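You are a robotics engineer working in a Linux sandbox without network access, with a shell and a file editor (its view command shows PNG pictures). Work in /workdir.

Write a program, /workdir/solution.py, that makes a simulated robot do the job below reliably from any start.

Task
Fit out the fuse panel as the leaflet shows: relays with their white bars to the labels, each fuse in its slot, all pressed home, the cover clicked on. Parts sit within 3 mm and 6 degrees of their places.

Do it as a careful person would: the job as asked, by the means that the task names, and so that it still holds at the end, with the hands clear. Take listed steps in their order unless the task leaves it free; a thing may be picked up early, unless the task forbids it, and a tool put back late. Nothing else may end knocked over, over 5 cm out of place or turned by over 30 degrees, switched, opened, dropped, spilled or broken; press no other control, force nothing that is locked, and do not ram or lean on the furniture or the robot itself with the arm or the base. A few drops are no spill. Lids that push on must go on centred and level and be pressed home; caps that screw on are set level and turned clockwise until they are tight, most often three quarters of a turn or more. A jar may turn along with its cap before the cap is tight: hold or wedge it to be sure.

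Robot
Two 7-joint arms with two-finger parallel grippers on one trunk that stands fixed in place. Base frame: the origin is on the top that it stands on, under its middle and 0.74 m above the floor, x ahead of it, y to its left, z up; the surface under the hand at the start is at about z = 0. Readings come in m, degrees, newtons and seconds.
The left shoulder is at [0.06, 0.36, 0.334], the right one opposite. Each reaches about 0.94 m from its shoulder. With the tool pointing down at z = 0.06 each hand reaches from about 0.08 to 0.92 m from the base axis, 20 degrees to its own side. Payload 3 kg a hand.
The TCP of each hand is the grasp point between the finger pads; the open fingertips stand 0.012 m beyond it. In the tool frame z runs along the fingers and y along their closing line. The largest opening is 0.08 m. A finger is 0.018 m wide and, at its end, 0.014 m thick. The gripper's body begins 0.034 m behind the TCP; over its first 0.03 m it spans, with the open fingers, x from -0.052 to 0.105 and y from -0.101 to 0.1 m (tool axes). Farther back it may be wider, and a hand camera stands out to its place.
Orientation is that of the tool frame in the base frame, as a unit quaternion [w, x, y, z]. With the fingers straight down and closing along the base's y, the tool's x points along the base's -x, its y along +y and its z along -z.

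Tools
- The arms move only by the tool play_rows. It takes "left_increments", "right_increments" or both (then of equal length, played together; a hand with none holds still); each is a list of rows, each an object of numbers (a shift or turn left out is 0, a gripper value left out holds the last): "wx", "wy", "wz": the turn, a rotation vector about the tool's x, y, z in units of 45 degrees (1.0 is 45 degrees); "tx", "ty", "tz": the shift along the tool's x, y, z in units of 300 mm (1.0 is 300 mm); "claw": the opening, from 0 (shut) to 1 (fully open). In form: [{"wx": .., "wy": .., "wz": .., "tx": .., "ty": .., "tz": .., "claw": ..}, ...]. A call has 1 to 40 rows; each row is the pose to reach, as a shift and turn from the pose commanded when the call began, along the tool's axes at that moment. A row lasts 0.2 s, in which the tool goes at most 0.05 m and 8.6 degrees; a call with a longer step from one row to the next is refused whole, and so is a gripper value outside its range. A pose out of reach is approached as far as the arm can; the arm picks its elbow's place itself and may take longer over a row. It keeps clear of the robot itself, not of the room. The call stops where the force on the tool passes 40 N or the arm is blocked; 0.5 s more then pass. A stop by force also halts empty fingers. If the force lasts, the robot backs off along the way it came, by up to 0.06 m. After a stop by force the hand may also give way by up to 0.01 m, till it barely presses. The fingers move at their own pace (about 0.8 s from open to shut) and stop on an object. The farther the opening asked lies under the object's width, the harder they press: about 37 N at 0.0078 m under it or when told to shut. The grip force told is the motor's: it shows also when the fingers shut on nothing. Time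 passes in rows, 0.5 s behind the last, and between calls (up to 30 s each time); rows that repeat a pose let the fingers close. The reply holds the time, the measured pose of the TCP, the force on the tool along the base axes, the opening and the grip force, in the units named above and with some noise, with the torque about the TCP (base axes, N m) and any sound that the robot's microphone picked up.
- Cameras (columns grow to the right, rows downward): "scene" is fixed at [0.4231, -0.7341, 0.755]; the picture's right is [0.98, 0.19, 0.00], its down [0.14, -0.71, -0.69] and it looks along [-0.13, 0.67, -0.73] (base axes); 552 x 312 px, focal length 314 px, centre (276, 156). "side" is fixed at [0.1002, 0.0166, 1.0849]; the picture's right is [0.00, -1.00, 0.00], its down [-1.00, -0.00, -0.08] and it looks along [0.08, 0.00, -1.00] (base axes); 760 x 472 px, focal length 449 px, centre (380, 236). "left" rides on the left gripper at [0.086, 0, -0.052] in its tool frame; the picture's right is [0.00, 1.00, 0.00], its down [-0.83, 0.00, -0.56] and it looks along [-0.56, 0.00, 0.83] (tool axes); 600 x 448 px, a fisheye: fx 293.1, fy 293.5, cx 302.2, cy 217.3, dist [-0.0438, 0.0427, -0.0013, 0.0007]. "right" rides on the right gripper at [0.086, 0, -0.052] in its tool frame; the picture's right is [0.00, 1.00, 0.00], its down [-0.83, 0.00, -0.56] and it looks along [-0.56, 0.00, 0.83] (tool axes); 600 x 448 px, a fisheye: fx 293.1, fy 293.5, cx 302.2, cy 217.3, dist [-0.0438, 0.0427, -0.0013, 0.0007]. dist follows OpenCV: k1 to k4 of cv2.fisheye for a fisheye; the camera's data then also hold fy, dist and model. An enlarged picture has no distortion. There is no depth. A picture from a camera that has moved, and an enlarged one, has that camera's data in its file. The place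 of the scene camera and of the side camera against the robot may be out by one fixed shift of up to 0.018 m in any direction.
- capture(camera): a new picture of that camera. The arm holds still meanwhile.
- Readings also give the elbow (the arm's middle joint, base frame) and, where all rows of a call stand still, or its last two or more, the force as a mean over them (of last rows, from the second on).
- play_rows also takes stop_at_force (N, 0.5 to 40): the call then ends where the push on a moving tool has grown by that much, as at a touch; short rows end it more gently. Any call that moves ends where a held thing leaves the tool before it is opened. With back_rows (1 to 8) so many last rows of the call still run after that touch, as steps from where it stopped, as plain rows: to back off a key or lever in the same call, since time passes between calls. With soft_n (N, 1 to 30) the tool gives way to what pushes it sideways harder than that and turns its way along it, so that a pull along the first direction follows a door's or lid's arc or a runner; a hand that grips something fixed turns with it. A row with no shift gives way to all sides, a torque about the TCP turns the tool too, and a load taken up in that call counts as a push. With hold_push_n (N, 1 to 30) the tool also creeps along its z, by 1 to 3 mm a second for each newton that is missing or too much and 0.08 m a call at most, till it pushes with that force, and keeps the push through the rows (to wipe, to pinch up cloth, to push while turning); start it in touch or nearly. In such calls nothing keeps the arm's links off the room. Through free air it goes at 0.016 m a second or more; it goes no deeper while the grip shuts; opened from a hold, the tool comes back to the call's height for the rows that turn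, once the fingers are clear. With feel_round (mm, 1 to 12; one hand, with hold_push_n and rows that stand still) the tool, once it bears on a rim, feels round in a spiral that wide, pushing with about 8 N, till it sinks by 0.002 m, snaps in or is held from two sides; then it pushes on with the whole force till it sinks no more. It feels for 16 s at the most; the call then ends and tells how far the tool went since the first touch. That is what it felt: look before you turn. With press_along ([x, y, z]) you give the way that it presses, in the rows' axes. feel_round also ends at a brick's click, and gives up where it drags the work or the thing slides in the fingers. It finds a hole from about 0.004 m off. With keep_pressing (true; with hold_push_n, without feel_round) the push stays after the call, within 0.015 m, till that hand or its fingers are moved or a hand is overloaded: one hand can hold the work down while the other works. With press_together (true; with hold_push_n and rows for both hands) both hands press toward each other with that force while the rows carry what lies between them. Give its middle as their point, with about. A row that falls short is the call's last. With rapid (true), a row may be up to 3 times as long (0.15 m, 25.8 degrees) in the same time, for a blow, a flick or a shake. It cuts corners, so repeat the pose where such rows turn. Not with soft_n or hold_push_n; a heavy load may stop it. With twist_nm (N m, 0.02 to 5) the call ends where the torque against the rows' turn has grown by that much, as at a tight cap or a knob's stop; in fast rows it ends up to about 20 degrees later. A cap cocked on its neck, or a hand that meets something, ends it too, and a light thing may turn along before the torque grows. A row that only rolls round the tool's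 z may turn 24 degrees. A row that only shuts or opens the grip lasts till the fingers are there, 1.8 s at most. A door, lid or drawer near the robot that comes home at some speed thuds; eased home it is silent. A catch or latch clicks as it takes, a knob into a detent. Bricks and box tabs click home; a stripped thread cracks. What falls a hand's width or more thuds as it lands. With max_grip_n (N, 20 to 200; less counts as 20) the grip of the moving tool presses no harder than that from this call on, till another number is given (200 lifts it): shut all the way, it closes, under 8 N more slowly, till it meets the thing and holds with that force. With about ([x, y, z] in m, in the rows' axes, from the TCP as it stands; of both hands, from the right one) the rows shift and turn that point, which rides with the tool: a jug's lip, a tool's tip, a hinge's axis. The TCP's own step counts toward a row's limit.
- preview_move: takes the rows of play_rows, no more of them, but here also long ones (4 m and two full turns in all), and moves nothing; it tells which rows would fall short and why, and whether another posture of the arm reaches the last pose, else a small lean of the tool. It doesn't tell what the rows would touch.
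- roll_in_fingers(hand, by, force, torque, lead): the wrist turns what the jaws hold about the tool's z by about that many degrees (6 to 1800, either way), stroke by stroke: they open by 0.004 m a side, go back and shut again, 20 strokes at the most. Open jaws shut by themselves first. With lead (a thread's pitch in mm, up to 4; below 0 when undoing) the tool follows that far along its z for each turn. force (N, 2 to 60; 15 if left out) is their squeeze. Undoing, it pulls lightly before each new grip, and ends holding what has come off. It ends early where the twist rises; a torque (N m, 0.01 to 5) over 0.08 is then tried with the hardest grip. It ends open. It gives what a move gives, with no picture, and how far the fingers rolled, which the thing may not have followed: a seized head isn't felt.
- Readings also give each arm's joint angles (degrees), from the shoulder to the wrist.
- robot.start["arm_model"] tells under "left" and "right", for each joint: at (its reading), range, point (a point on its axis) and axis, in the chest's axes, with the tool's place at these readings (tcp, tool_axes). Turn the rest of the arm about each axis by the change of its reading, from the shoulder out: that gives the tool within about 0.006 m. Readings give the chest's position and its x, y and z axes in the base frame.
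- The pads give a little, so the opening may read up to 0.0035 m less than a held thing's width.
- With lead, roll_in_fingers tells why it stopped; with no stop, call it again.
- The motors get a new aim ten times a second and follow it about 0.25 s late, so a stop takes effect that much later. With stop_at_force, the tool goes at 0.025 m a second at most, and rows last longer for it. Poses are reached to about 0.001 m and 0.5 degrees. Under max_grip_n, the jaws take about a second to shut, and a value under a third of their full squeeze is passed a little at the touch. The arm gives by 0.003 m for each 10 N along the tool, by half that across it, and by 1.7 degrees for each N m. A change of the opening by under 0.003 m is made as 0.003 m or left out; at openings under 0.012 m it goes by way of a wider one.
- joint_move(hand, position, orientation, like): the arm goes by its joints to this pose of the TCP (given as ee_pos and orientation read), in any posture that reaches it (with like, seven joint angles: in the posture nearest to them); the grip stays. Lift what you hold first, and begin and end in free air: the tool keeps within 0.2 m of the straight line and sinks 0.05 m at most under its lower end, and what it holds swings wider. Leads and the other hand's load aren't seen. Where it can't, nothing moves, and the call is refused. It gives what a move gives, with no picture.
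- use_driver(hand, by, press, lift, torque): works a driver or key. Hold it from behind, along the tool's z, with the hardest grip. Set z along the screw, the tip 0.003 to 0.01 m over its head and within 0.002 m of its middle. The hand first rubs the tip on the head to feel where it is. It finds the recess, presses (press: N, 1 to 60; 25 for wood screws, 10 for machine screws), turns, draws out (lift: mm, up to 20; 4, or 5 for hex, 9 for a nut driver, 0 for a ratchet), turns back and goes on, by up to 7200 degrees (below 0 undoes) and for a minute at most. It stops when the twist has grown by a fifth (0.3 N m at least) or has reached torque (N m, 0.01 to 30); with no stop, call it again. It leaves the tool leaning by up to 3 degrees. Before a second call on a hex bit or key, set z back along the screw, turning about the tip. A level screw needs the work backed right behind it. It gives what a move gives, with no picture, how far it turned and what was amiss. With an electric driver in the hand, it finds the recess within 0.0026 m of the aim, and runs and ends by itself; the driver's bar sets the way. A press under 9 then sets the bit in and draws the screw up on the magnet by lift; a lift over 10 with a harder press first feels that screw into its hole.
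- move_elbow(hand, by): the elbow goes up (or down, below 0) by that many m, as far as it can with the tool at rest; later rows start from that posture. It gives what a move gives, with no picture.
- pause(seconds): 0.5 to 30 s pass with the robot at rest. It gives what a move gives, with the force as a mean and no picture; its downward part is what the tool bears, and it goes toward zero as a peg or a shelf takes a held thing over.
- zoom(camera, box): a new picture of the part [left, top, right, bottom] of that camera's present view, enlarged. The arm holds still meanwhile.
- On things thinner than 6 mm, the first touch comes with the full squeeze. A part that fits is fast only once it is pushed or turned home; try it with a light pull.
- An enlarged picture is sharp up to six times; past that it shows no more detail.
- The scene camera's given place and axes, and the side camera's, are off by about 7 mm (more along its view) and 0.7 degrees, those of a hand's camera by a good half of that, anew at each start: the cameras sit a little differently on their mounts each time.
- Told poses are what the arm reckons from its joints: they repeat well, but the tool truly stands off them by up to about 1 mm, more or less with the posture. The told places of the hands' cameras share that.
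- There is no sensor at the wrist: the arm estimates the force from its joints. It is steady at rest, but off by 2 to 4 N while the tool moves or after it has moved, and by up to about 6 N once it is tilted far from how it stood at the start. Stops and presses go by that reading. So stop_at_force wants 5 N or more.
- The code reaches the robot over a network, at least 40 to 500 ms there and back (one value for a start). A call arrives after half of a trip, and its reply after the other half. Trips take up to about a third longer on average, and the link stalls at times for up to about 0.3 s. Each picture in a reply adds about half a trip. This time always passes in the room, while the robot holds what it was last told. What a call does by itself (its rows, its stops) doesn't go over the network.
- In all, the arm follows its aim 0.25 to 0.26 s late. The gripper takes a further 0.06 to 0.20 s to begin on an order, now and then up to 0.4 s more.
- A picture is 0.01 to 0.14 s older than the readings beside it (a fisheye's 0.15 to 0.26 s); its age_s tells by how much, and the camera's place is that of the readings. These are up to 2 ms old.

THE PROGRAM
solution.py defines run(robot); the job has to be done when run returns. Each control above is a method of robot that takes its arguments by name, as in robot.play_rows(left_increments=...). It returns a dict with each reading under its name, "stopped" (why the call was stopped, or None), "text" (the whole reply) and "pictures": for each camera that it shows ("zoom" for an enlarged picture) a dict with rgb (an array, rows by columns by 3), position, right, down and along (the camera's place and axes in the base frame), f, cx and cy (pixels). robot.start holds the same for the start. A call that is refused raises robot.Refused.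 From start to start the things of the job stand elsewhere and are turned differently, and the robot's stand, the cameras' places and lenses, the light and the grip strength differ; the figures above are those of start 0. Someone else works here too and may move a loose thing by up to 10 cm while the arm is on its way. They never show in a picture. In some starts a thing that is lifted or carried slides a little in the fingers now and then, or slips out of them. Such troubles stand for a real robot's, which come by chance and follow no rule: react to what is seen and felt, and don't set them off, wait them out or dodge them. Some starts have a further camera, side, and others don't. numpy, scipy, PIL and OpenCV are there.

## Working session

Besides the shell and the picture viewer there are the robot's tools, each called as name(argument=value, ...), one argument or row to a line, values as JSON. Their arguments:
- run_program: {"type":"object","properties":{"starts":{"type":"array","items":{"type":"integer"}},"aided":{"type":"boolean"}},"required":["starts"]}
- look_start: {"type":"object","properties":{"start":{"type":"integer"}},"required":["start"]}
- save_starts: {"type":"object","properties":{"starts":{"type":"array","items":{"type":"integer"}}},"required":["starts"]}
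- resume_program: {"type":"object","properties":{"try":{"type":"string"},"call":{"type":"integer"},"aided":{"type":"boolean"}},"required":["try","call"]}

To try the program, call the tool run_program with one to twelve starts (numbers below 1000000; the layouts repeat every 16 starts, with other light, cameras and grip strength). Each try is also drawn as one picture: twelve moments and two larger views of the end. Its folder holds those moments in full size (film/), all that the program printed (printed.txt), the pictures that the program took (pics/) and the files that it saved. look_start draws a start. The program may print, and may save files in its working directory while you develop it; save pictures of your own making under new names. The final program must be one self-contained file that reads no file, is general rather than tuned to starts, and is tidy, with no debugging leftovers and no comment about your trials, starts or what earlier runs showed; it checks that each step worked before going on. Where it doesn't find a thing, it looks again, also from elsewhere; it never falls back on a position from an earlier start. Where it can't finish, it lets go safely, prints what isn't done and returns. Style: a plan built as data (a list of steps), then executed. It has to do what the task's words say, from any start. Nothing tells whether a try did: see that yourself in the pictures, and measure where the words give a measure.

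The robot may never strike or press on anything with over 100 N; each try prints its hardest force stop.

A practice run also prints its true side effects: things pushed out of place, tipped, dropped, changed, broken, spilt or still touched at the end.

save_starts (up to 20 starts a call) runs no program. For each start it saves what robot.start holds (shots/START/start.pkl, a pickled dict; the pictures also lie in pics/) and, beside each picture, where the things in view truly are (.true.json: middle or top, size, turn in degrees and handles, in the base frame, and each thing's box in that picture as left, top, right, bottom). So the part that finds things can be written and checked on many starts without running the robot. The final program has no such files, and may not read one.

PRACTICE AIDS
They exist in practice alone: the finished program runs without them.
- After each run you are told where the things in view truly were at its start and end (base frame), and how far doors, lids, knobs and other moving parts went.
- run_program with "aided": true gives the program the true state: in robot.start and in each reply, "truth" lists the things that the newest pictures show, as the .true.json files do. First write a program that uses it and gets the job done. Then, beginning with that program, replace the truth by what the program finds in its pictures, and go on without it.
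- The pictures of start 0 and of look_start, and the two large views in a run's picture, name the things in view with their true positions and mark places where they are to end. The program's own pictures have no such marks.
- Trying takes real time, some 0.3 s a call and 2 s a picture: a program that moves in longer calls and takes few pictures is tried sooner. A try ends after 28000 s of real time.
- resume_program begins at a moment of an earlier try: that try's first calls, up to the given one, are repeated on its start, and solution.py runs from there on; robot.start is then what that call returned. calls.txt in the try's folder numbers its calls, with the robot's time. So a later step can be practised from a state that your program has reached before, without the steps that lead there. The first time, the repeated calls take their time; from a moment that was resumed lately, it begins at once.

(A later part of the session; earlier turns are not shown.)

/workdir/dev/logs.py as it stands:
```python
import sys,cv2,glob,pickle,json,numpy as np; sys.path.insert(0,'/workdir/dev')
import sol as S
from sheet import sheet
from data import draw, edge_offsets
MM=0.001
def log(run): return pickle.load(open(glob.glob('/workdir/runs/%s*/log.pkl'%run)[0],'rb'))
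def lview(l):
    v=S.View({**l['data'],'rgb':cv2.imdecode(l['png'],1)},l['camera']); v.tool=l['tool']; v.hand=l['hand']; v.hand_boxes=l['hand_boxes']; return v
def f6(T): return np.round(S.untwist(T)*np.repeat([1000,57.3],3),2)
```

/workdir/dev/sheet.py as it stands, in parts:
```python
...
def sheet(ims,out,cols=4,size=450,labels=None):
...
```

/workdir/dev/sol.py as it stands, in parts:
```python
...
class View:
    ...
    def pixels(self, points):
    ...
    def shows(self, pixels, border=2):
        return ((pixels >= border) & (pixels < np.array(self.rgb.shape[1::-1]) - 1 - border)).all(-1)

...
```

```bash
cd /workdir; cut -c1-200 runs/040_start314/log.txt | sed -n 130,366p | grep -vE 'overview|holder' | awk '{ if ($0 ~ /identify/) { if ($0 ~ /\(0\.[5-9][0-9]*, r\)/) print } else print }' | head -90; cat dev/sheet.py; cat dev/trouble.py
```

```text
1298.1 c335 #91 identify (((0.53, r), (0.54, r), (0.54, r), (0.53, r), (0.52, r), (0.52, r)), (0.541, 0.01, 0.014), 62, 230, grey)
1298.1 c337 #93 identify (((0.54, r), (0.48, r), (0.55, r), (0.57, r), (0.56, r), (0.42, r)), (0.54, 0.012, 0.016), 71, 202, grey)
1348.2 c342 #94 identify (((0.35, r), (0.35, r), (0.4, r), (0.69, r), (0.55, r), (0.72, r)), (0.561, -0.047, 0.035), 30, 201, None)
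1382.8 c349 trouble fit the grey relay: not found: grey relay
1422.3 c356 #99 identify (((0.42, r), (0.38, r), (0.37, r), (0.54, r), (0.29, r), (0.54, r)), (0.523, -0.173, 0.017), 73, 204, grey)
1439.7 c357   posture (right, (7, -55, -22, 118, -29, 87, -13), (-17.6, -48.7, -13.1, 119.1, -13.4, 80.6, -27.1))
1570.0 c390   posture (right, (29, -56, -45, 112, -47, 93, -56), (14.1, -45, -42.2, 113.2, -35.1, 83.8, -64.2))
1644.8 c409 trouble fit the grey relay: not found: grey relay
1862.0 c451 refused joint_move was refused: it found no way there; nothing moved
1864.9 c453 refused joint_move was refused: it found no way there; nothing moved
1866.8 c454 refused joint_move was refused: it found no way there; nothing moved
1868.5 c455 refused joint_move was refused: it found no way there; nothing moved
1875.9 c459 #135 identify (((0.26, r), (0.38, r), (0.38, r), (0.61, r), (0.61, r), (0.65, r)), (0.534, 0.008, 0.022), 143, 211, grey)
1875.9 c459 restage (the grey relay, left, 1.398, 0.7353)
1901.7 c464 #136 hover (0.8502, [-0.83 -0.02 -1.77 0.58 0.69 0.23])
1909.2 c467 picked (left, 0.0278)
1925.2 c475 #137 identify (((0.79, r)), (0.231, -0.02, 0.032), 174, 174, grey)
1925.2 c475 direct (the grey relay, right, 0.5918, 0.1103)
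1945.4 c483 #138 hover (0.7921, [-0.19 0.18 1.74 -0.21 0.10 -0.08])
1952.2 c486 picked (right, 0.0271)
1964.8 c492 #139 in_hand ((0.8726), [0.81 0.23 -1.54 -0.46 0.11 0.01])
1978.7 c498 #140 taker ((0.8518, 0.7368, 0.6911, 0.7298), [-1.84 0.24 -0.21 1.28 0.54 0.06])
1984.8 c500 took (0.0269, [-1.50 1.40 1.30], [1.50 1.10 1.20])
2004.6 c509 #141 in_hand ((0.7404, 0.7932), [0.23 0.71 -0.33 -0.23 -0.01 0.11])
2004.6 c510 #142 panel (0.9747, [-0.48 0.82 0.33 -0.04 0.02 -0.00])
2014.0 c513 entry ([-0.06 -0.65], 0.003118, [-2.80 4.30 6.60], None)
2016.9 c514 push ([-1.50 2.30 17.60], 0.001982, 0, None)
2018.9 c515   play_rows heard: snap
2018.9 c515 push ([-0.30 2.30 22.30], 0.000482, 1, None)
2026.3 c520 #143 in_slot (0.9423, [-0.16 1.02 0.22 -0.14 0.07 -0.00])
2026.3 c520 step fit the grey relay
2026.3 c520 restage (the grey relay, left, 2.835, 2.728)
2031.8 c523 #144 hover (0.2854, [-0.98 0.45 -0.99 1.53 -3.90 -0.70])
2031.8 c523 trouble fit the grey relay: the grey relay isn't where it was
2048.6 c529 #146 identify (((0.35, r), (0.46, r), (0.46, r), (0.6, r), (0.6, r), (0.47, r)), (0.505, -0.377, 0.02), 124, 229, None)
2066.5 c531 #147 identify (((0.46, r), (0.35, r), (0.47, r), (0.58, r), (0.37, r), (0.46, r)), (0.508, -0.358, 0.016), 142, 282, grey)
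2066.5 c531 restage (the grey relay, right, 3.252, 2.893)
2104.2 c535 #148 hover (0.1457, [5.99 1.14 0.77 -1.72 7.43 0.14])
2104.2 c535 trouble fit the grey relay: the grey relay isn't where it was
2108.1 c538 #149 identify (((0.24, r), (0.47, r), (0.47, r), (0.58, r), (0.56, r), (0.38, r)), (0.502, -0.374, 0.025), 144, 152, None)
2132.9 c541 #150 identify (((0.67, r), (0.77, r), (0.87, r)), (0.525, -0.348, 0.013), 30, 279, None)
2151.1 c546 #152 identify (((0.52, r), (0.52, r), (0.52, r), (0.49, r), (0.5, r), (0.49, r)), (0.505, -0.388, 0.014), 45, 180, grey)
2169.7 c548 #153 identify (((0.23, r), (0.46, r), (0.46, r), (0.66, r), (0.65, r), (0.69, r)), (0.505, -0.378, 0.02), 75, 176, grey)
2237.6 c563 #159 identify (((0.18, r), (0.4, r), (0, r), (0.7, r), (0.36, r), (0.66, r)), (0.528, -0.363, 0.026), 52, 142, None)
2253.2 c565 #160 identify (((0.62, r), (0.54, r), (0.85, r)), (0.525, -0.342, 0.014), 43, 305, None)
2294.7 c578 #169 identify (((0.71, r), (0.3, r), (0.47, r)), (0.526, -0.363, 0.014), 11, 256, None)
2305.3 c581 #170 identify (((0.81, r)), (0.525, -0.351, 0.014), 22, 186, None)
2305.3 c583 #172 identify (((0.49, r), (0.42, r), (0.5, r), (0.5, r), (0.38, r), (0.51, r)), (0.505, -0.359, 0.019), 76, 197, grey)
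2325.4 c585 #173 identify (((0.35, r), (0.45, r), (0.46, r), (0.57, r), (0.39, r), (0.48, r)), (0.506, -0.376, 0.019), 72, 170, None)
2339.1 c587 trouble fit the grey relay: not found: grey relay
2356.1 c592 #176 identify (((0.76, r), (0.85, r)), (0.525, -0.342, 0.014), 22, 305, None)
2492.4 c630 #192 identify (((0.51, r), (0.36, r), (0.51, r), (0.32, r), (0.32, r), (0.34, r)), (0.209, -0.326, 0.047), 142, 142, None)
2492.4 c633 #195 identify (((0.49, r), (0.48, r), (0.58, r), (0.84, r), (0.34, r), (0.39, r)), (0.292, -0.27, 0.046), 179, 186, None)
2560.6 c635 #196 identify (((0.47, r), (0.51, r), (0.53, r), (0.85, r), (0.45, r), (0.44, r)), (0.291, -0.27, 0.048), 133, 133, grey)
2560.6 c636 #197 identify (((0.29, r), (0.36, r), (0.68, r), (0.58, r), (0.47, r), (0.32, r)), (0.292, -0.331, 0.045), 108, 162, None)
2599.2 c640 #198 identify (((0.45, r), (0.64, r), (0.66, r), (0.56, r), (0.82, r), (0.51, r)), (0.291, -0.329, 0.047), 167, 177, brown)
2633.5 c647 #201 identify (((0.22, r), (0.48, r), (0.46, r), (0.7, r), (0.71, r), (0.64, r)), (0.527, -0.357, 0.025), 35, 167, None)
2648.8 c649 #202 identify (((0.84, r)), (0.524, -0.357, 0.014), 21, 275, None)
2648.8 c649 trouble fit the grey relay: not found: grey relay
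2794.8 c684 #216 identify (((0.27, r), (0.42, r), (0.47, r), (0.71, r), (0.54, r), (0.66, r)), (0.528, -0.357, 0.025), 29, 163, None)
2812.8 c686 #217 identify (((0.48, r), (0.48, r), (0.47, r), (0.38, r), (0.64, r), (0.38, r)), (0.525, -0.352, 0.017), 30, 163, None)
2812.8 c687 #218 identify (((0.73, r), (0.74, r), (0.85, r)), (0.525, -0.345, 0.013), 27, 143, None)
2829.2 c689 #219 identify (((0.19, r), (0.39, r), (0, r), (0.56, r), (0.29, r), (0.6, r)), (0.53, -0.357, 0.025), 35, 184, None)
2845.7 c692 trouble fit the grey relay: not found: grey relay
2875.4 c701 #224 identify (((0.22, r), (0.33, r), (0.51, r), (0.39, r), (0.45, r), (0.38, r)), (0.356, 0.116, 0.014), 168, 168, grey)
3033.4 c734 trouble fit the grey relay: not found: grey relay
3094.2 c744 #245 identify (((0.73, r), (0.73, r), (0.74, r)), (0.063, 0.003, 0.014), 23, 146, None)
3210.5 c774 #260 identify (((0.34, r), (0.51, r), (0.49, r), (0.32, r), (0.32, r), (0.33, r)), (0.208, -0.285, 0.047), 144, 144, None)
3256.6 c776 trouble fit the grey relay: not found: grey relay
3295.3 c787 #264 identify (((0.81, r)), (0.06, -0.01, 0.014), 17, 143, None)
3391.0 c809 #274 identify (((0.33, r), (0.44, r), (0.66, r), (0.58, r), (0.67, r), (0.57, r)), (0.289, -0.331, 0.051), 133, 133, brown)
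3420.5 c814 #275 identify (((0.58, r), (0.63, r), (0.63, r), (0.81, r), (0.81, r), (0.52, r)), (0.291, -0.33, 0.047), 167, 179, brown)
3420.5 c816 #277 identify (((0.46, r), (0.55, r), (0.54, r), (0.37, r), (0.78, r), (0.37, r)), (0.291, -0.269, 0.046), 168, 213, grey)
3470.4 c821 #278 identify (((0.48, r), (0.53, r), (0.74, r)), (0.292, -0.27, 0.046), 131, 139, None)
3482.4 c824 #280 identify (((0.26, r), (0.47, r), (0.47, r), (0.71, r), (0.71, r), (0.37, r)), (0.529, -0.356, 0.025), 25, 133, None)
3499.2 c826 #281 identify (((0.71, r), (0.68, r), (0.83, r)), (0.524, -0.346, 0.014), 42, 272, None)
3499.2 c827 trouble fit the grey relay: not found: grey relay
3668.1 c864 #296 identify (((0.35, r), (0.48, r), (0.48, r), (0.75, r), (0.75, r), (0.63, r)), (0.529, -0.358, 0.034), 27, 133, grey)
3684.6 c866 #297 identify (((0.49, r), (0.36, r), (0.49, r), (0.37, r), (0.37, r), (0.5, r)), (0.505, -0.365, 0.02), 77, 209, None)
3684.6 c867 #298 identify (((0.7, r), (0.74, r), (0.83, r)), (0.525, -0.344, 0.013), 27, 143, None)
3704.4 c869 #299 identify (((0.18, r), (0.39, r), (0, r), (0.66, r), (0.42, r), (0.77, r)), (0.529, -0.359, 0.029), 49, 195, None)
import sys,pickle,cv2,numpy as np
def sheet(ims,out,cols=4,size=450,labels=None):
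    t=[]
    for k,i in enumerate(ims):
        s=size/max(i.shape[:2]); i=cv2.resize(i,None,fx=s,fy=s,interpolation=cv2.INTER_AREA if s<1 else cv2.INTER_CUBIC)
        if i.ndim==2: i=np.dstack([i]*3)
        c=np.zeros((size,size,3),np.uint8); c[:i.shape[0],:i.shape[1]]=i[:size,:size]
        if labels: cv2.putText(c,str(labels[k]),(3,14),0,0.5,(255,255,0),1)
        t.append(c)
    while len(t)%cols: t.append(np.zeros_like(t[0]))
    cv2.imwrite(out,np.vstack([np.hstack(t[i:i+cols]) for i in range(0,len(t),cols)])[...,::-1])
if __name__=='__main__':
    L=pickle.load(open(sys.argv[1],'rb')); idx=eval(sys.argv[2]) if len(sys.argv)>2 else range(len(L))
    sheet([L[i]['rgb'] for i in idx],'/workdir/v/a.png',int(sys.argv[3]) if len(sys.argv)>3 else 4,int(sys.argv[4]) if len(sys.argv)>4 else 450,[f"{i} {L[i].get('tag','')}" for i in idx])
"""python3 trouble.py BATCH PATTERN [back] [cols] [size]: sheet of the debug pictures just before matching troubles"""
import sys,glob,re,cv2
from sheet import sheet
b,pat=sys.argv[1:3]; back=int(sys.argv[3]) if len(sys.argv)>3 else 1
ims=[];lab=[]
for d in sorted(glob.glob('/workdir/runs/%s_start*'%b),key=lambda r:int(r.split('start')[-1])):
    last=[]
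    for l in open(d+'/log.txt'):
        m=re.search(r'#(\d+) (\w+) (.*)',l)
        if m: last.append(m)
        if ' trouble ' in l and re.search(pat,l):
            print(d.split('start')[-1],l.strip()[:120])
            for m in last[-back:]:
                print('      ',m.group(0)[:150])
                ims.append(cv2.imread('%s/d%03d_%s.jpg'%(d,int(m.group(1)),m.group(2)))[...,::-1]); lab.append('%s #%s %s'%(d.split('start')[-1],m.group(1),m.group(2)))
sheet(ims[:30],'/workdir/v/a.png',int(sys.argv[4]) if len(sys.argv)>4 else 5,int(sys.argv[5]) if len(sys.argv)>5 else 380,lab)
```

View /workdir/runs/040_start314/film.png

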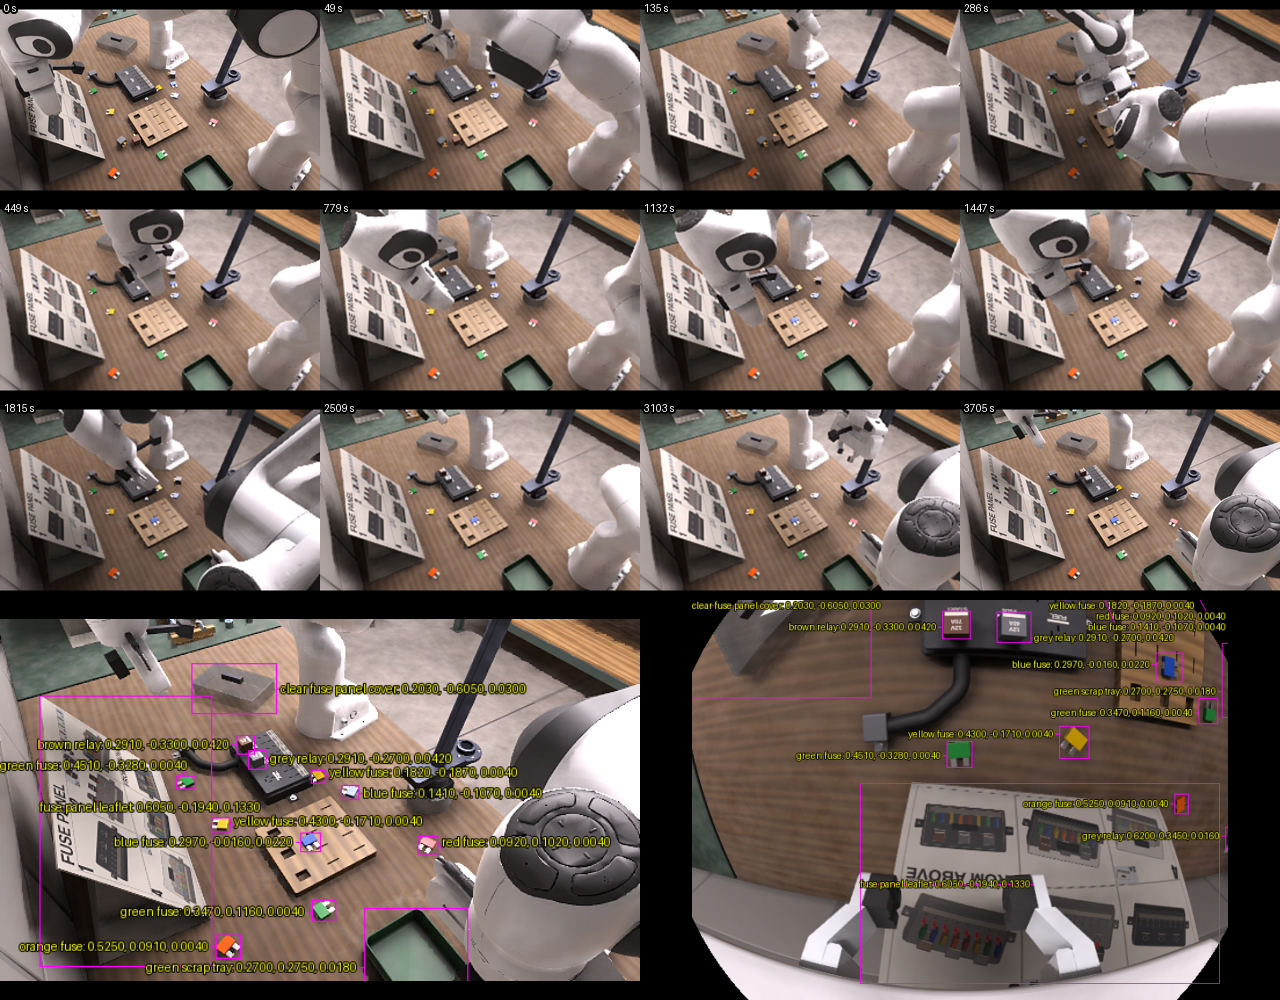

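```bash
cd /workdir/dev; cat > t_ov.py <<'E'
import sys; from logs import *
L=log(sys.argv[1]); p=np.array(eval(sys.argv[2])); ims=[];lab=[]
for k,l in enumerate(L):
    if l.get('tag')=='overview' and k>=int(sys.argv[3]):
        v=lview(l); px=v.pixels(p)
        if v.shows(px[None],5)[0]:
            im=v.rgb.copy(); cv2.circle(im,tuple(int(x) for x in px),18,(255,0,255),1); ims.append(im); lab.append(k)
print(lab); sheet(ims[:6],'/workdir/v/a.png',3,600,lab)
E
python3 - <<'E'
from logs import *
L=log('040_start314'); print(len(L), L[33].keys(), L[33].get('tag'))
E
python3 t_ov.py 040_start314 "[0.62,0.345,0.016]" 30
```

```text
300 dict_keys(['tag', 'data', 'png', 'camera', 'tool', 'hand', 'hand_boxes', 'kind', 'pose', 'blockers', 'info']) overview
[33, 34, 35, 36, 50, 51, 52, 53, 77, 78, 80, 103, 104, 105, 106, 125, 126, 127, 128, 154, 155, 157, 182, 183, 184, 185, 207, 208, 209, 210, 227, 228, 230, 247, 248, 249, 250, 265, 266, 267, 268, 287, 288, 290]
```

```bash
cd /workdir; cat src/37_chart.py; sed -n 1,200p src/35_things.py
```

```text
# ---------------------------------------------------------------- charts of the table

CELL = 2 * MM
CHART = np.dstack(np.meshgrid(np.arange(-66, 350), np.arange(-400, 400), indexing="ij")) * CELL


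def tones(rgb):
    """Lightness, warmth and greenness, as logarithms."""
    r, g, b = np.moveaxis(np.log(np.asarray(rgb, np.float32) + 6), -1, 0)
    return np.stack([(r + g + b) / 3, r - b, g - (r + b) / 2], -1)


def chart_of(view, z):
    """The picture laid on the level z: its tones against the table's, and how well each cell is seen."""
    points = np.dstack([CHART, np.full(CHART.shape[:2], z)])
    pixels = view.pixels(points)
    rgb = sample(cv2.GaussianBlur(view.rgb.astype(np.float32), (0, 0), 0.7), pixels)
    steepness = (view.eye[2] - z) / norm(points - view.eye)
    seen = view.shows(pixels) & (steepness > 0.55)
    seen[seen] = ~hidden(grown(view.hand_boxes, 3 * MM), view.eye, points[seen])
    chart = tones(rgb)
    return chart - np.median(chart[seen & (steepness > 0.7)], 0), seen * steepness ** 8


def mosaic(views, z):
    charts, weights = zip(*(chart_of(view, z) for view in views))
    weights = np.array(weights)[..., None] ** 3
    return ((np.array(charts) * weights).sum(0) / (weights.sum(0) + 1e-12)).astype(np.float32)


def ramp(values, low, high):
    return np.clip((values - low) / (high - low), 0, 1).astype(np.float32)


def rectangles(marked, length, width, z, count=1):
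    """The poses ahead of the robot at which a rectangle covers the most marked cells and has the fewest round it."""
    marked = cv2.resize(marked, None, fx=0.5, fy=0.5, interpolation=cv2.INTER_AREA)
    steps = np.arange(-36, 37) * 2 * CELL
    around = np.stack(np.meshgrid(steps, steps, [0], indexing="ij"), -1)[:, :, 0]
    yaws, scores = np.arange(-90, 90, 3), []
    for yaw in yaws:
        out = (np.abs(around @ turn("z", yaw)[:3, :2]) - [length / 2, width / 2]).max(-1)
        inside = ramp(out, CELL, -CELL)
        band = ramp(out, 16 * MM, 14 * MM) - inside
        scores.append(cv2.filter2D(marked, -1, inside / inside.sum() - band / band.sum()))
    best, which, found = np.max(scores, 0), np.argmax(scores, 0), []
    places = CHART[::2, ::2] + CELL / 2
    best[places[..., 0] < 0.06] = 0
    for _ in range(count):
        cell = np.unravel_index(best.argmax(), best.shape)
        if best[cell] > 0.4:
            found.append(shift(*places[cell], z) @ turn("z", yaws[which[cell]]))
        best[norm(places - places[cell]) < 0.9 * width] = 0
    return found


def grey_rectangles(views):
    """Where the panel and its cover may be."""
    _, warmth, green = np.moveaxis(mosaic(views, 0.033), -1, 0)
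    found = rectangles(ramp(warmth, -0.1, -0.22) * ramp(green, 0.2, 0.1), 0.204, 0.12, 0, count=7)
    return [T for T in found if T[0, 3] < 0.57 and distance_to(ARM_FEET + ROBOT_POST, raised(T, 0.01)[:3, 3]) > 0.03]


def wooden_rectangles(views):
    light, warmth, _ = np.moveaxis(mosaic(views, HOLDER_TOP), -1, 0)
    return rectangles(ramp(light + 2 * warmth, 0.2, 0.42) * (warmth > -0.1), 0.186, 0.176, HOLDER_TOP)


def tray_boxes(views):
    trays = rectangles(ramp(mosaic(views, 0.02)[..., 2], 0.1, 0.2), 0.125, 0.125, 0)
    return [b for tray in trays for b in placed(tray, TRAY_BOXES)]


def leaflet_boxes(views):
    """A leaning box for each sheet of paper that stands at the far side of the table."""
    light, warmth, _ = np.moveaxis(mosaic(views, 0), -1, 0)
    paper = ndimage.binary_opening((warmth < -0.12) & (light > 0.3) & (CHART[..., 0] > 0.42), np.ones((3, 3)))
    labels, count = ndimage.label(paper)
    boxes = []
    for sheet in (labels == k + 1 for k in range(count)):
        if sheet.any(0).sum() * CELL < 0.12:
            continue
        foot = CHART[sheet.argmax(0), np.arange(sheet.shape[1])][sheet.any(0)]
        slopes = np.tan(np.radians(np.arange(-25, 25, 0.25)))
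        offsets = foot[:, 0] - np.outer(slopes, foot[:, 1])
        nearest = np.percentile(offsets, 15, axis=1)
        astray = np.abs(offsets - nearest[:, None] - MM)
        k = (astray < 2.5 * MM).sum(1).argmax()
        T = shift(nearest[k]) @ turn("z", -np.degrees(np.arctan(slopes[k])))
        along = foot[astray[k] < 7 * MM, 1] / MM / np.cos(np.arctan(slopes[k]))
        spare = 12 + np.clip(LEAFLET_WIDTH - np.ptp(along), 0, 100)
        boxes.append(box((0, 120), (along.min() - spare, along.max() + spare), (-10, 305), T @ turn("y", LEAFLET_LEAN)))
    return boxes


def oddness(views, known, top=None):
    """How unlike the bare table, or the bare top of a box, each cell looks, where no known box hides it."""
    level = 0 if top is None else corners(top)[:, 2].max()
    points = np.dstack([CHART, np.full(CHART.shape[:2], level + 8 * MM)])
    total, weight = 0, 1e-4
    for view in views:
        chart, seen = chart_of(view, level + 8 * MM)
        seen[seen > 0] *= ~hidden(grown(known, 3 * MM), view.eye, points[seen > 0])
        if top is not None:
            seen *= distance_to([top], points - [0, 0, 12 * MM]) < -3 * MM
            chart = (chart - np.median(chart[seen > 0], 0)) * (seen > 0)[..., None] if seen.any() else chart
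        shade = ndimage.zoom(ndimage.median_filter(chart[::8, ::8, 0], 9), 8, order=1)
        odd = np.maximum.reduce([ramp(np.abs(chart[..., 1]), 0.12, 0.3), ramp(np.abs(chart[..., 2]), 0.05, 0.12),
                                 ramp(chart[..., 0] - shade, 0.35, 0.6)])
        total, weight = total + odd * seen ** 2, weight + seen ** 2
    return (total / weight).astype(np.float32)


def large_blobs(odd):
    return ndimage.label(ndimage.binary_opening(odd > 0.5, np.ones((23, 23))))[0]


def clutter_boxes(odd):
    """Boxes round what is too large to be a part."""
    return [box(*(np.array([CHART[cells][0, 0], CHART[cells][-1, -1]]).T / MM), (0, 130))
            for cells in ndimage.find_objects(large_blobs(odd))]


def odd_spots(odd):
    """Spots of about a part's size, as (how much they stand out, place)."""
    merit = cv2.GaussianBlur(odd, (0, 0), 4) * (large_blobs(odd) == 0) - cv2.GaussianBlur(odd, (0, 0), 16)
    peaks = (merit == ndimage.maximum_filter(merit, 13)) & (merit > 0.2)
    return list(zip(merit[peaks], CHART[peaks]))


# ---------------------------------------------------------------- the things of the job

PANEL_TOP = 33 * MM
FUSE_SLOTS = [shift(-22 * MM, (80.5 - 23 * k) * MM) for k in range(8)]
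RELAY_SLOTS = [shift(31 * MM, (60 - 60 * k) * MM) for k in range(3)]


def flat(x, y, T=np.eye(4)):
    return box(x, y, (0, 0), T)


LABELS = ([(flat((-19.1, -15.9), (-14.1, 14.1), slot @ shift(z=0.5 * MM)), 1) for slot in RELAY_SLOTS]
          + [(flat((-54, -38), (-92, 92), shift(z=0.6 * MM)), 1)])
PANEL = Shape([], (
    [(flat((x - 4.85, x + 4.55), (-1.2, 1.2), slot), -1) for slot in FUSE_SLOTS for x in (-8.1, 8.1)]
    + [(flat((x - 4, x + 3.7), (y - 1.2, y + 1.2), slot), -1) for slot in RELAY_SLOTS
       for x, y in ((-8.4, 0), (0, 8.4), (0, -8.4))]
    + [(flat((6.7, 9.05), (-3.85, 3.85), slot), -1) for slot in RELAY_SLOTS] + LABELS), 4 * MM)


def rod(a, b, radius, z):
    """A box round a level rod from a to b (mm)."""
    way = np.subtract(b, a)
    return box((0, norm(way)), (-radius, radius), z, shift(*np.multiply(a, MM)) @ turn("z", heading(way)))


CABLE = [(58, -55), (100, -57), (120, -72), (139, -100), (148, -150)]
PANEL_BOXES = ([box((-56, 56), (-98, 98), (-8, 0)), box((-60, 60), (-102, 102), (-33, -8)),
                box((-11, 11), (-126, 126), (-33, -28)), box((-7, 7), (-122, 122), (-33, -23)),
                box((132, 170), (-183, -148), (-33, -5)), box((170, 186), (-176, -156), (-33, -25))]
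               + [rod(a, b, 10, (-33, -11)) for a, b in zip(CABLE, CABLE[1:])])
HOLDER_TOP = 18 * MM
HOLDER = Shape([(box((-93, 93), (-88, 88), (-18, 0)), 0.8 * MM)],
               [(flat((x - 12.5, x + 12.5), (y - 1.5, y + 1.5)), -1) for x in (-66, -4) for y in (-63, -21, 21, 63)]
               + [(flat((49.5, 74.5), (y - 10, y + 10)), -1) for y in (-60, 0, 60)], 4 * MM)
COVER_TOP, COVER_TRAVEL = 43 * MM, 8 * MM
COVER_SEAT = shift(z=COVER_TOP - COVER_TRAVEL)
HANDLE = box((-32, 32), (-9, 9), (0, 15.5))
COVER = Shape([(box((-101.8, 101.8), (-59.8, 59.8), (-2.95, -2.75)), 0), (HANDLE, 1.5 * MM)], step=3 * MM)
COVER_BOXES = [box((-102, 102), (-60, 60), (-43, 0)), HANDLE]
TRAY_BOXES = [box((-66, 66), (-66, 66), (0, 38))]
LEAFLET_WIDTH, LEAFLET_LEAN = 415, 27
UNSEEN_ROOM = [box((0, 900), (-900, 900), (0, 130)), box((570, 900), (-900, 900), (0, 280)),
               box((690, 1200), (-1500, 1500), (0, 1200))]
ROOM_ROUND_PANEL = [box((415, 900), (-1500, 1500), (0, 1200)), box((220, 900), (-1500, -560), (0, 290)),
                    box((220, 900), (580, 1500), (0, 290)), box((-900, -348), (-1500, 1500), (-10, 6))]


class Kind:
    """A fuse or a relay. Its frame is that of its slot, moved to the middle of its body.

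    It fits its slot in any of its `turns`, is easily mistaken for its `rolls`, and may lie in any of its `rests`.
    """

    def __init__(self, name, body, radius, legs, marks, gap, turns, rolls, rests):
        self.name, self.half = name, np.array(body) * MM / 2
        self.seat = shift(z=self.half[2] + gap * MM)
        self.turns = [turn("z", degrees) for degrees in turns]
        self.rolls = [turn("z", degrees) for degrees in rolls]
        self.rests = [turn("x", about_x) @ turn("z", about_z) for about_x, about_z in rests]
        self.body, self.radius, self.marks = box(*np.outer(body, [-0.5, 0.5])), radius * MM, marks
        self.legs = [box(*leg) for leg in legs]
        self.shape = Shape([(self.body, self.radius)] + [(leg, 0) for leg in self.legs], marks, 1.5 * MM)
        self.leg_room = box(*np.c_[np.min(legs, 0)[:, 0], np.max(legs, 0)[:, 1]])
        self.corners = np.vstack([corners(b) for b in self.shape.boxes])
        self.tips = np.array([0, 0, self.corners[:, 2].min()])
        self.travel = -apply(self.seat, self.tips)[2]

    def resting(self, place, level, R):
        """The pose, turned by R, in which it touches the level at that place."""
        return shift(*place[:2], level - apply(R, self.corners)[:, 2].min()) @ R

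    def uprightness(self, T):
        """By how many degrees it is from lying on a side that it can be passed on from."""
        up = np.abs(T[2, :3])
        return np.degrees(np.arccos(min(1, up[1] if self is FUSE else up[:2].max())))


FUSE = Kind("fuse", (29, 9, 21), 0.85, [((x - 3.95, x + 3.95), (-0.4, 0.4), (-23, -10.5)) for x in (-8.15, 8.15)],
            marks=[], gap=0.3, turns=(0, 180), rolls=(0,), rests=[(-90, 0), (-90, 90), (180, 0)])
RELAY = Kind("relay", (27.8, 27.8, 25.2), 0.6,
             [((x - 3.15, x + 3.15), (y - 0.4, y + 0.4), (-24, -12.6)) for x, y in ((-8.4, 0), (0, 8.4), (0, -8.4))]
             + [((7.6, 8.4), (-3.15, 3.15), (-24, -12.6))],
             marks=[(flat((-12.3, -8.3), (-11.9, 11.9), shift(z=12.7 * MM)), 1)], gap=1.1, turns=(0,),
             rolls=(0, 90, 180, 270), rests=[(-90, 0), (-90, 90), (-90, 180), (-90, 270), (180, 0), (0, 0)])

RELAY_COLOURS = ("grey", "grey", "brown")
FUSE_COLOURS = ("blue", "green", "yellow", "red", "orange", "yellow", "blue", "green")
# Each row is filled from its far end, so that no part is carried over its fitted neighbours.
FITTINGS = ([(RELAY, colour, slot) for colour, slot in zip(RELAY_COLOURS, RELAY_SLOTS)][::-1]
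            + [(FUSE, colour, slot) for colour, slot in zip(FUSE_COLOURS, FUSE_SLOTS)][::-1])
WANTED = Counter((kind, colour) for kind, colour, _ in FITTINGS)
FULL_PANEL = Shape([(placed(slot @ kind.seat, [kind.body])[0], kind.radius) for kind, _, slot in FITTINGS],
                   LABELS + [(placed(slot @ kind.seat, [mark])[0], sign)
                             for kind, _, slot in FITTINGS for mark, sign in kind.marks], 3 * MM)


def find_panel(view, shape, T, doubt, blockers):
    """The share of edges found and the panel's pose as this picture has it, within `doubt` (m) of T."""
    poses = [T @ turn("z", yaw) for yaw in np.linspace(-1, 1, 5) * doubt / (6 * MM)]
    return match_aloft(view, shape, poses, doubt, blockers)


def tint_of(view, panel):
    """The camera's colour cast, by the panel's grey top."""
    pixels = view.pixels(apply(panel, grid(0.09, 0.005) * [0.5, 1, 1]))
    rgb = np.median(sample(cv2.blur(view.rgb.astype(np.float32), (5, 5)), pixels[view.shows(pixels)]), 0)
    return rgb / rgb.mean()


HUES = {"red": (-20, 8), "orange": (14, 31), "yellow": (35, 72), "green": (95, 160), "blue": (200, 250)}


def colour_name(kind, rgb, tint, is_side):
    """The name of a face's colour, or None. Glare pales a face; a side mirrors the table and so looks warmer."""
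    red, green, blue = rgb / tint
    if kind is RELAY:
        warmth, (cold, warm) = np.log((red + 6) / (blue + 6)), (0.5, 0.72) if is_side else (0.08, 0.17)
        return None if rgb.max() > 235 else "brown" if warmth > warm else "grey" if warmth < cold else None
    hue, saturation, _ = colorsys.rgb_to_hsv(red, green, blue)
    hue = (hue * 360 + 60) % 360 - 60
    return next((name for name, (low, high) in HUES.items() if low < hue < high and saturation > 0.45), None)


def colour_of(view, kind, T, blockers):
    """A part's colour by its upper face, or by a side where glare hides it; None if no face tells."""
    blurred, to_eye = cv2.blur(view.rgb, (5, 5)), view.eye - T[:3, 3]
    for axis, sign in sorted(itertools.product(range(3), (1, -1)), key=lambda face: -face[1] * T[2, face[0]]):
        points = apply(T, np.roll(np.insert(grid(0.8, 0.4)[:, :2], 0, sign, 1), axis, 1) * kind.half)
        points = points[~hidden([*blockers, *placed(T, kind.legs)], view.eye, points)]
        if len(points) >= 8 and sign * T[:3, axis] @ to_eye > 0.25 * norm(to_eye):
            rgb = np.median(sample(blurred, view.pixels(points)), 0)
            name = colour_name(kind, rgb, view.tint, sign * T[2, axis] < 0.6)
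            if name is not None:
                return name
    return None


class Part:
    """A fuse or a relay, and where it was last seen. A `pinched` fuse goes to its slot held by its flat faces."""

    def __init__(self, kind, pose, colour):
        self.kind, self.pose, self.colour = kind, pose, colour
        self.setbacks, self.drags = Counter(), 0
        self.clear_of_panel = self.pinched = self.home = False

    def __str__(self):
        return f"the {self.colour} {self.kind.name}"

    def boxes(self):
        return placed(self.pose, [self.kind.body, self.kind.leg_room])
```

View /workdir/v/a.png

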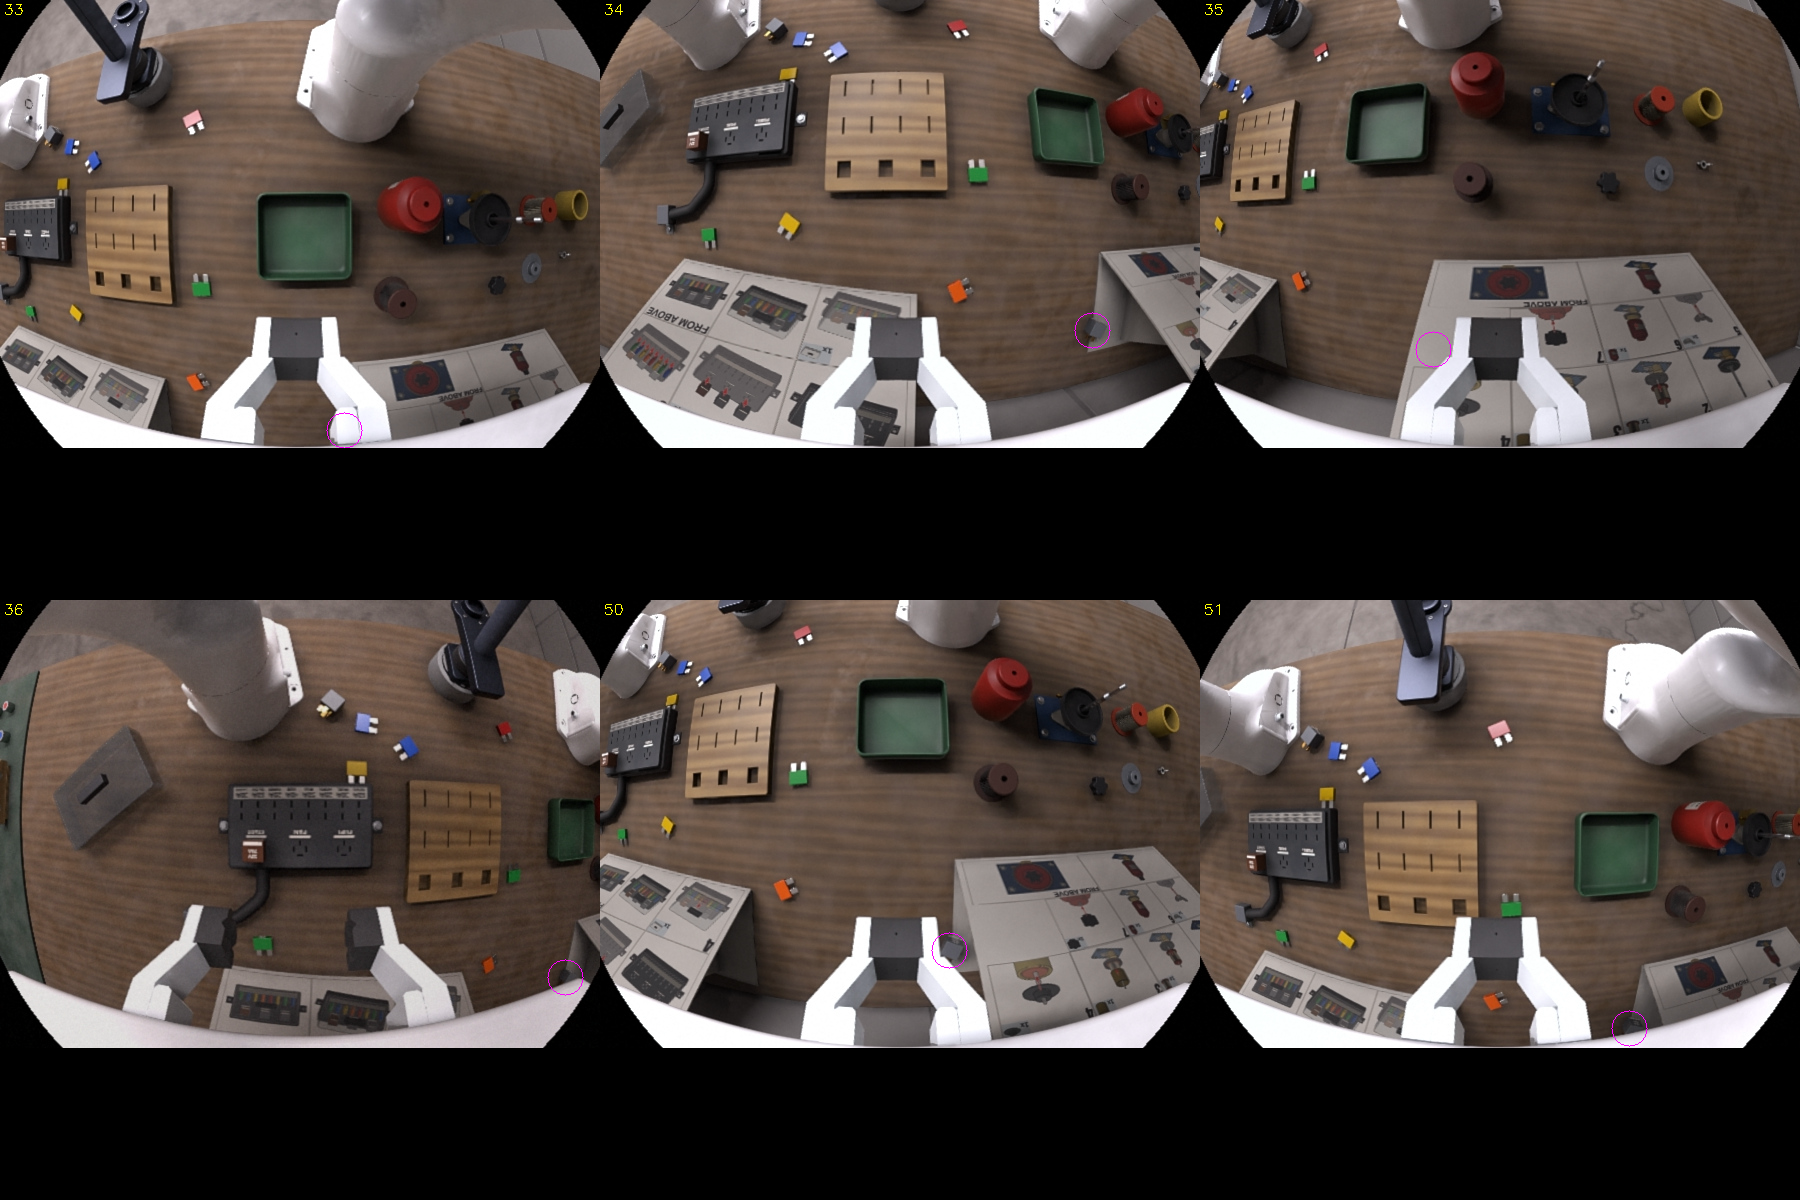

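```bash
cd /workdir/dev; cat t_falls.py; for b in 024 026 028 030 032 037 040; do python3 t_falls.py $b; done 2>&1 | cut -c1-170 | head -120
```

```text
import sys,glob,re,pickle,numpy as np
out=[]
for d in sorted(glob.glob('/workdir/runs/0*_start*')):
    b=int(d.split('/')[-1][:3])
    if b<int(sys.argv[1]): continue
    try: c,s=pickle.load(open(d+'/calls.pkl','rb'))
    except Exception: continue
    L=open(d+'/log.txt').read().split('\n')
    for k,l in enumerate(L):
        m=re.search(r' c(\d+) trouble .*the (\w+) (fuse|relay) is not in the (\w+) hand',l)
        if not m: continue
        n,col,kind,hand=m.groups(); n=int(n)
        j=next((j for j in range(n-1,max(n-6,0),-1) if 'left the tool' in c[j][2]),None)
        if j is None: continue
        pos=np.array(eval(re.search(hand+r'_ee_pos: (.*)',c[j][2])[1]))
        f=None
        for l2 in L[k+1:]:
            m2=re.search(r'identify .*\), \(([-\d.]+), ([-\d.]+), ([-\d.]+)\), \d+, \d+, (\w+)\)',l2)
            if m2 and m2[4]==col and max(map(float,re.findall(r'\(([\d.]+), [fr]\)',l2)))>0.6: f=np.array([float(x) for x in m2.groups()[:3]]); break
            if ' step ' in l2 or 'picked' in l2: break
        out.append((d.split('/')[-1],n,kind,hand,c[j][0],pos.round(2),None if f is None else f.round(2),-1 if f is None else round(float(np.hypot(*(f-pos)[:2])),3)))
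print(len(out))
D=np.array([o[-1] for o in out]); print(np.percentile(D[D>=0],[50,75,90,95,100]),(D<0).sum())
for o in out:
    if o[-1]<0 or o[-1]>0.1: print(*o)
print('heights',np.percentile([o[5][2] for o in out],[10,50,75,90,100]))
52
[0.0295  0.0955  0.1348  0.14525 0.244  ] 0
024_start71 163 relay left joint_move [0.43 0.19 0.2 ] [0.5  0.12 0.01] 0.104
024_start78 442 fuse left joint_move [ 0.4  -0.05  0.31] [ 0.5  -0.12  0.  ] 0.12
026_start89 594 fuse right joint_move [ 0.51 -0.09  0.18] [ 0.4  -0.18  0.  ] 0.141
029_start28 255 relay right joint_move [ 0.41 -0.16  0.19] [0.39 0.08 0.01] 0.237
030_start207 272 fuse left joint_move [ 0.49 -0.02  0.29] [0.57 0.06 0.02] 0.109
030_start207 460 fuse left joint_move [0.3  0.07 0.11] [0.19 0.11 0.  ] 0.122
037_start236 348 relay right play_rows [ 0.41 -0.1   0.13] [ 0.17 -0.16  0.01] 0.244
037_start236 434 fuse right joint_move [ 0.4  -0.32  0.17] [ 0.44 -0.41  0.  ] 0.103
038_start266 242 fuse left joint_move [ 0.37 -0.01  0.19] [0.29 0.11 0.  ] 0.148
038_start266 345 fuse left joint_move [ 0.33 -0.18  0.34] [ 0.44 -0.26  0.  ] 0.135
040_start295 212 relay left joint_move [0.28 0.08 0.14] [0.15 0.13 0.01] 0.143
040_start314 162 relay left joint_move [0.4  0.02 0.18] [0.54 0.01 0.02] 0.133
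heights [0.08  0.12  0.16  0.199 0.34 ]
42
[0.0315  0.0945  0.1404  0.14775 0.244  ] 0
026_start89 594 fuse right joint_move [ 0.51 -0.09  0.18] [ 0.4  -0.18  0.  ] 0.141
029_start28 255 relay right joint_move [ 0.41 -0.16  0.19] [0.39 0.08 0.01] 0.237
030_start207 272 fuse left joint_move [ 0.49 -0.02  0.29] [0.57 0.06 0.02] 0.109
030_start207 460 fuse left joint_move [0.3  0.07 0.11] [0.19 0.11 0.  ] 0.122
037_start236 348 relay right play_rows [ 0.41 -0.1   0.13] [ 0.17 -0.16  0.01] 0.244
037_start236 434 fuse right joint_move [ 0.4  -0.32  0.17] [ 0.44 -0.41  0.  ] 0.103
038_start266 242 fuse left joint_move [ 0.37 -0.01  0.19] [0.29 0.11 0.  ] 0.148
038_start266 345 fuse left joint_move [ 0.33 -0.18  0.34] [ 0.44 -0.26  0.  ] 0.135
040_start295 212 relay left joint_move [0.28 0.08 0.14] [0.15 0.13 0.01] 0.143
040_start314 162 relay left joint_move [0.4  0.02 0.18] [0.54 0.01 0.02] 0.133
heights [0.08  0.125 0.15  0.19  0.34 ]
35
[0.039  0.1015 0.1398 0.1747 0.244 ] 0
029_start28 255 relay right joint_move [ 0.41 -0.16  0.19] [0.39 0.08 0.01] 0.237
030_start207 272 fuse left joint_move [ 0.49 -0.02  0.29] [0.57 0.06 0.02] 0.109
030_start207 460 fuse left joint_move [0.3  0.07 0.11] [0.19 0.11 0.  ] 0.122
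037_start236 348 relay right play_rows [ 0.41 -0.1   0.13] [ 0.17 -0.16  0.01] 0.244
037_start236 434 fuse right joint_move [ 0.4  -0.32  0.17] [ 0.44 -0.41  0.  ] 0.103
038_start266 242 fuse left joint_move [ 0.37 -0.01  0.19] [0.29 0.11 0.  ] 0.148
038_start266 345 fuse left joint_move [ 0.33 -0.18  0.34] [ 0.44 -0.26  0.  ] 0.135
040_start295 212 relay left joint_move [0.28 0.08 0.14] [0.15 0.13 0.01] 0.143
040_start314 162 relay left joint_move [0.4  0.02 0.18] [0.54 0.01 0.02] 0.133
heights [0.09  0.12  0.145 0.19  0.34 ]
33
[0.03   0.1    0.1346 0.145  0.244 ] 0
030_start207 272 fuse left joint_move [ 0.49 -0.02  0.29] [0.57 0.06 0.02] 0.109
030_start207 460 fuse left joint_move [0.3  0.07 0.11] [0.19 0.11 0.  ] 0.122
037_start236 348 relay right play_rows [ 0.41 -0.1   0.13] [ 0.17 -0.16  0.01] 0.244
037_start236 434 fuse right joint_move [ 0.4  -0.32  0.17] [ 0.44 -0.41  0.  ] 0.103
038_start266 242 fuse left joint_move [ 0.37 -0.01  0.19] [0.29 0.11 0.  ] 0.148
038_start266 345 fuse left joint_move [ 0.33 -0.18  0.34] [ 0.44 -0.26  0.  ] 0.135
040_start295 212 relay left joint_move [0.28 0.08 0.14] [0.15 0.13 0.01] 0.143
040_start314 162 relay left joint_move [0.4  0.02 0.18] [0.54 0.01 0.02] 0.133
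heights [0.09  0.12  0.14  0.188 0.34 ]
29
[0.029  0.05   0.1366 0.146  0.244 ] 0
037_start236 348 relay right play_rows [ 0.41 -0.1   0.13] [ 0.17 -0.16  0.01] 0.244
037_start236 434 fuse right joint_move [ 0.4  -0.32  0.17] [ 0.44 -0.41  0.  ] 0.103
038_start266 242 fuse left joint_move [ 0.37 -0.01  0.19] [0.29 0.11 0.  ] 0.148
038_start266 345 fuse left joint_move [ 0.33 -0.18  0.34] [ 0.44 -0.26  0.  ] 0.135
040_start295 212 relay left joint_move [0.28 0.08 0.14] [0.15 0.13 0.01] 0.143
040_start314 162 relay left joint_move [0.4  0.02 0.18] [0.54 0.01 0.02] 0.133
heights [0.088 0.13  0.14  0.182 0.34 ]
27
[0.03   0.075  0.1382 0.1465 0.244 ] 0
037_start236 348 relay right play_rows [ 0.41 -0.1   0.13] [ 0.17 -0.16  0.01] 0.244
037_start236 434 fuse right joint_move [ 0.4  -0.32  0.17] [ 0.44 -0.41  0.  ] 0.103
038_start266 242 fuse left joint_move [ 0.37 -0.01  0.19] [0.29 0.11 0.  ] 0.148
038_start266 345 fuse left joint_move [ 0.33 -0.18  0.34] [ 0.44 -0.26  0.  ] 0.135
040_start295 212 relay left joint_move [0.28 0.08 0.14] [0.15 0.13 0.01] 0.143
040_start314 162 relay left joint_move [0.4  0.02 0.18] [0.54 0.01 0.02] 0.133
heights [0.086 0.13  0.145 0.184 0.34 ]
9
[0.021 0.05  0.135 0.139 0.143] 0
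040_start295 212 relay left joint_move [0.28 0.08 0.14] [0.15 0.13 0.01] 0.143
040_start314 162 relay left joint_move [0.4  0.02 0.18] [0.54 0.01 0.02] 0.133
heights [0.088 0.13  0.14  0.198 0.27 ]
```

```bash
cd /workdir/dev; python3 - <<'E'
import cv2,glob
from sheet import sheet
ids=[64,69,70,71,73,135,144,146,147,148,153,99]
ims=[cv2.imread(glob.glob('/workdir/runs/040_start314/d%03d_*.jpg'%k)[0])[...,::-1] for k in ids]
sheet(ims,'/workdir/v/a.png',4,420,ids)
E
```

```text
(no output)
```

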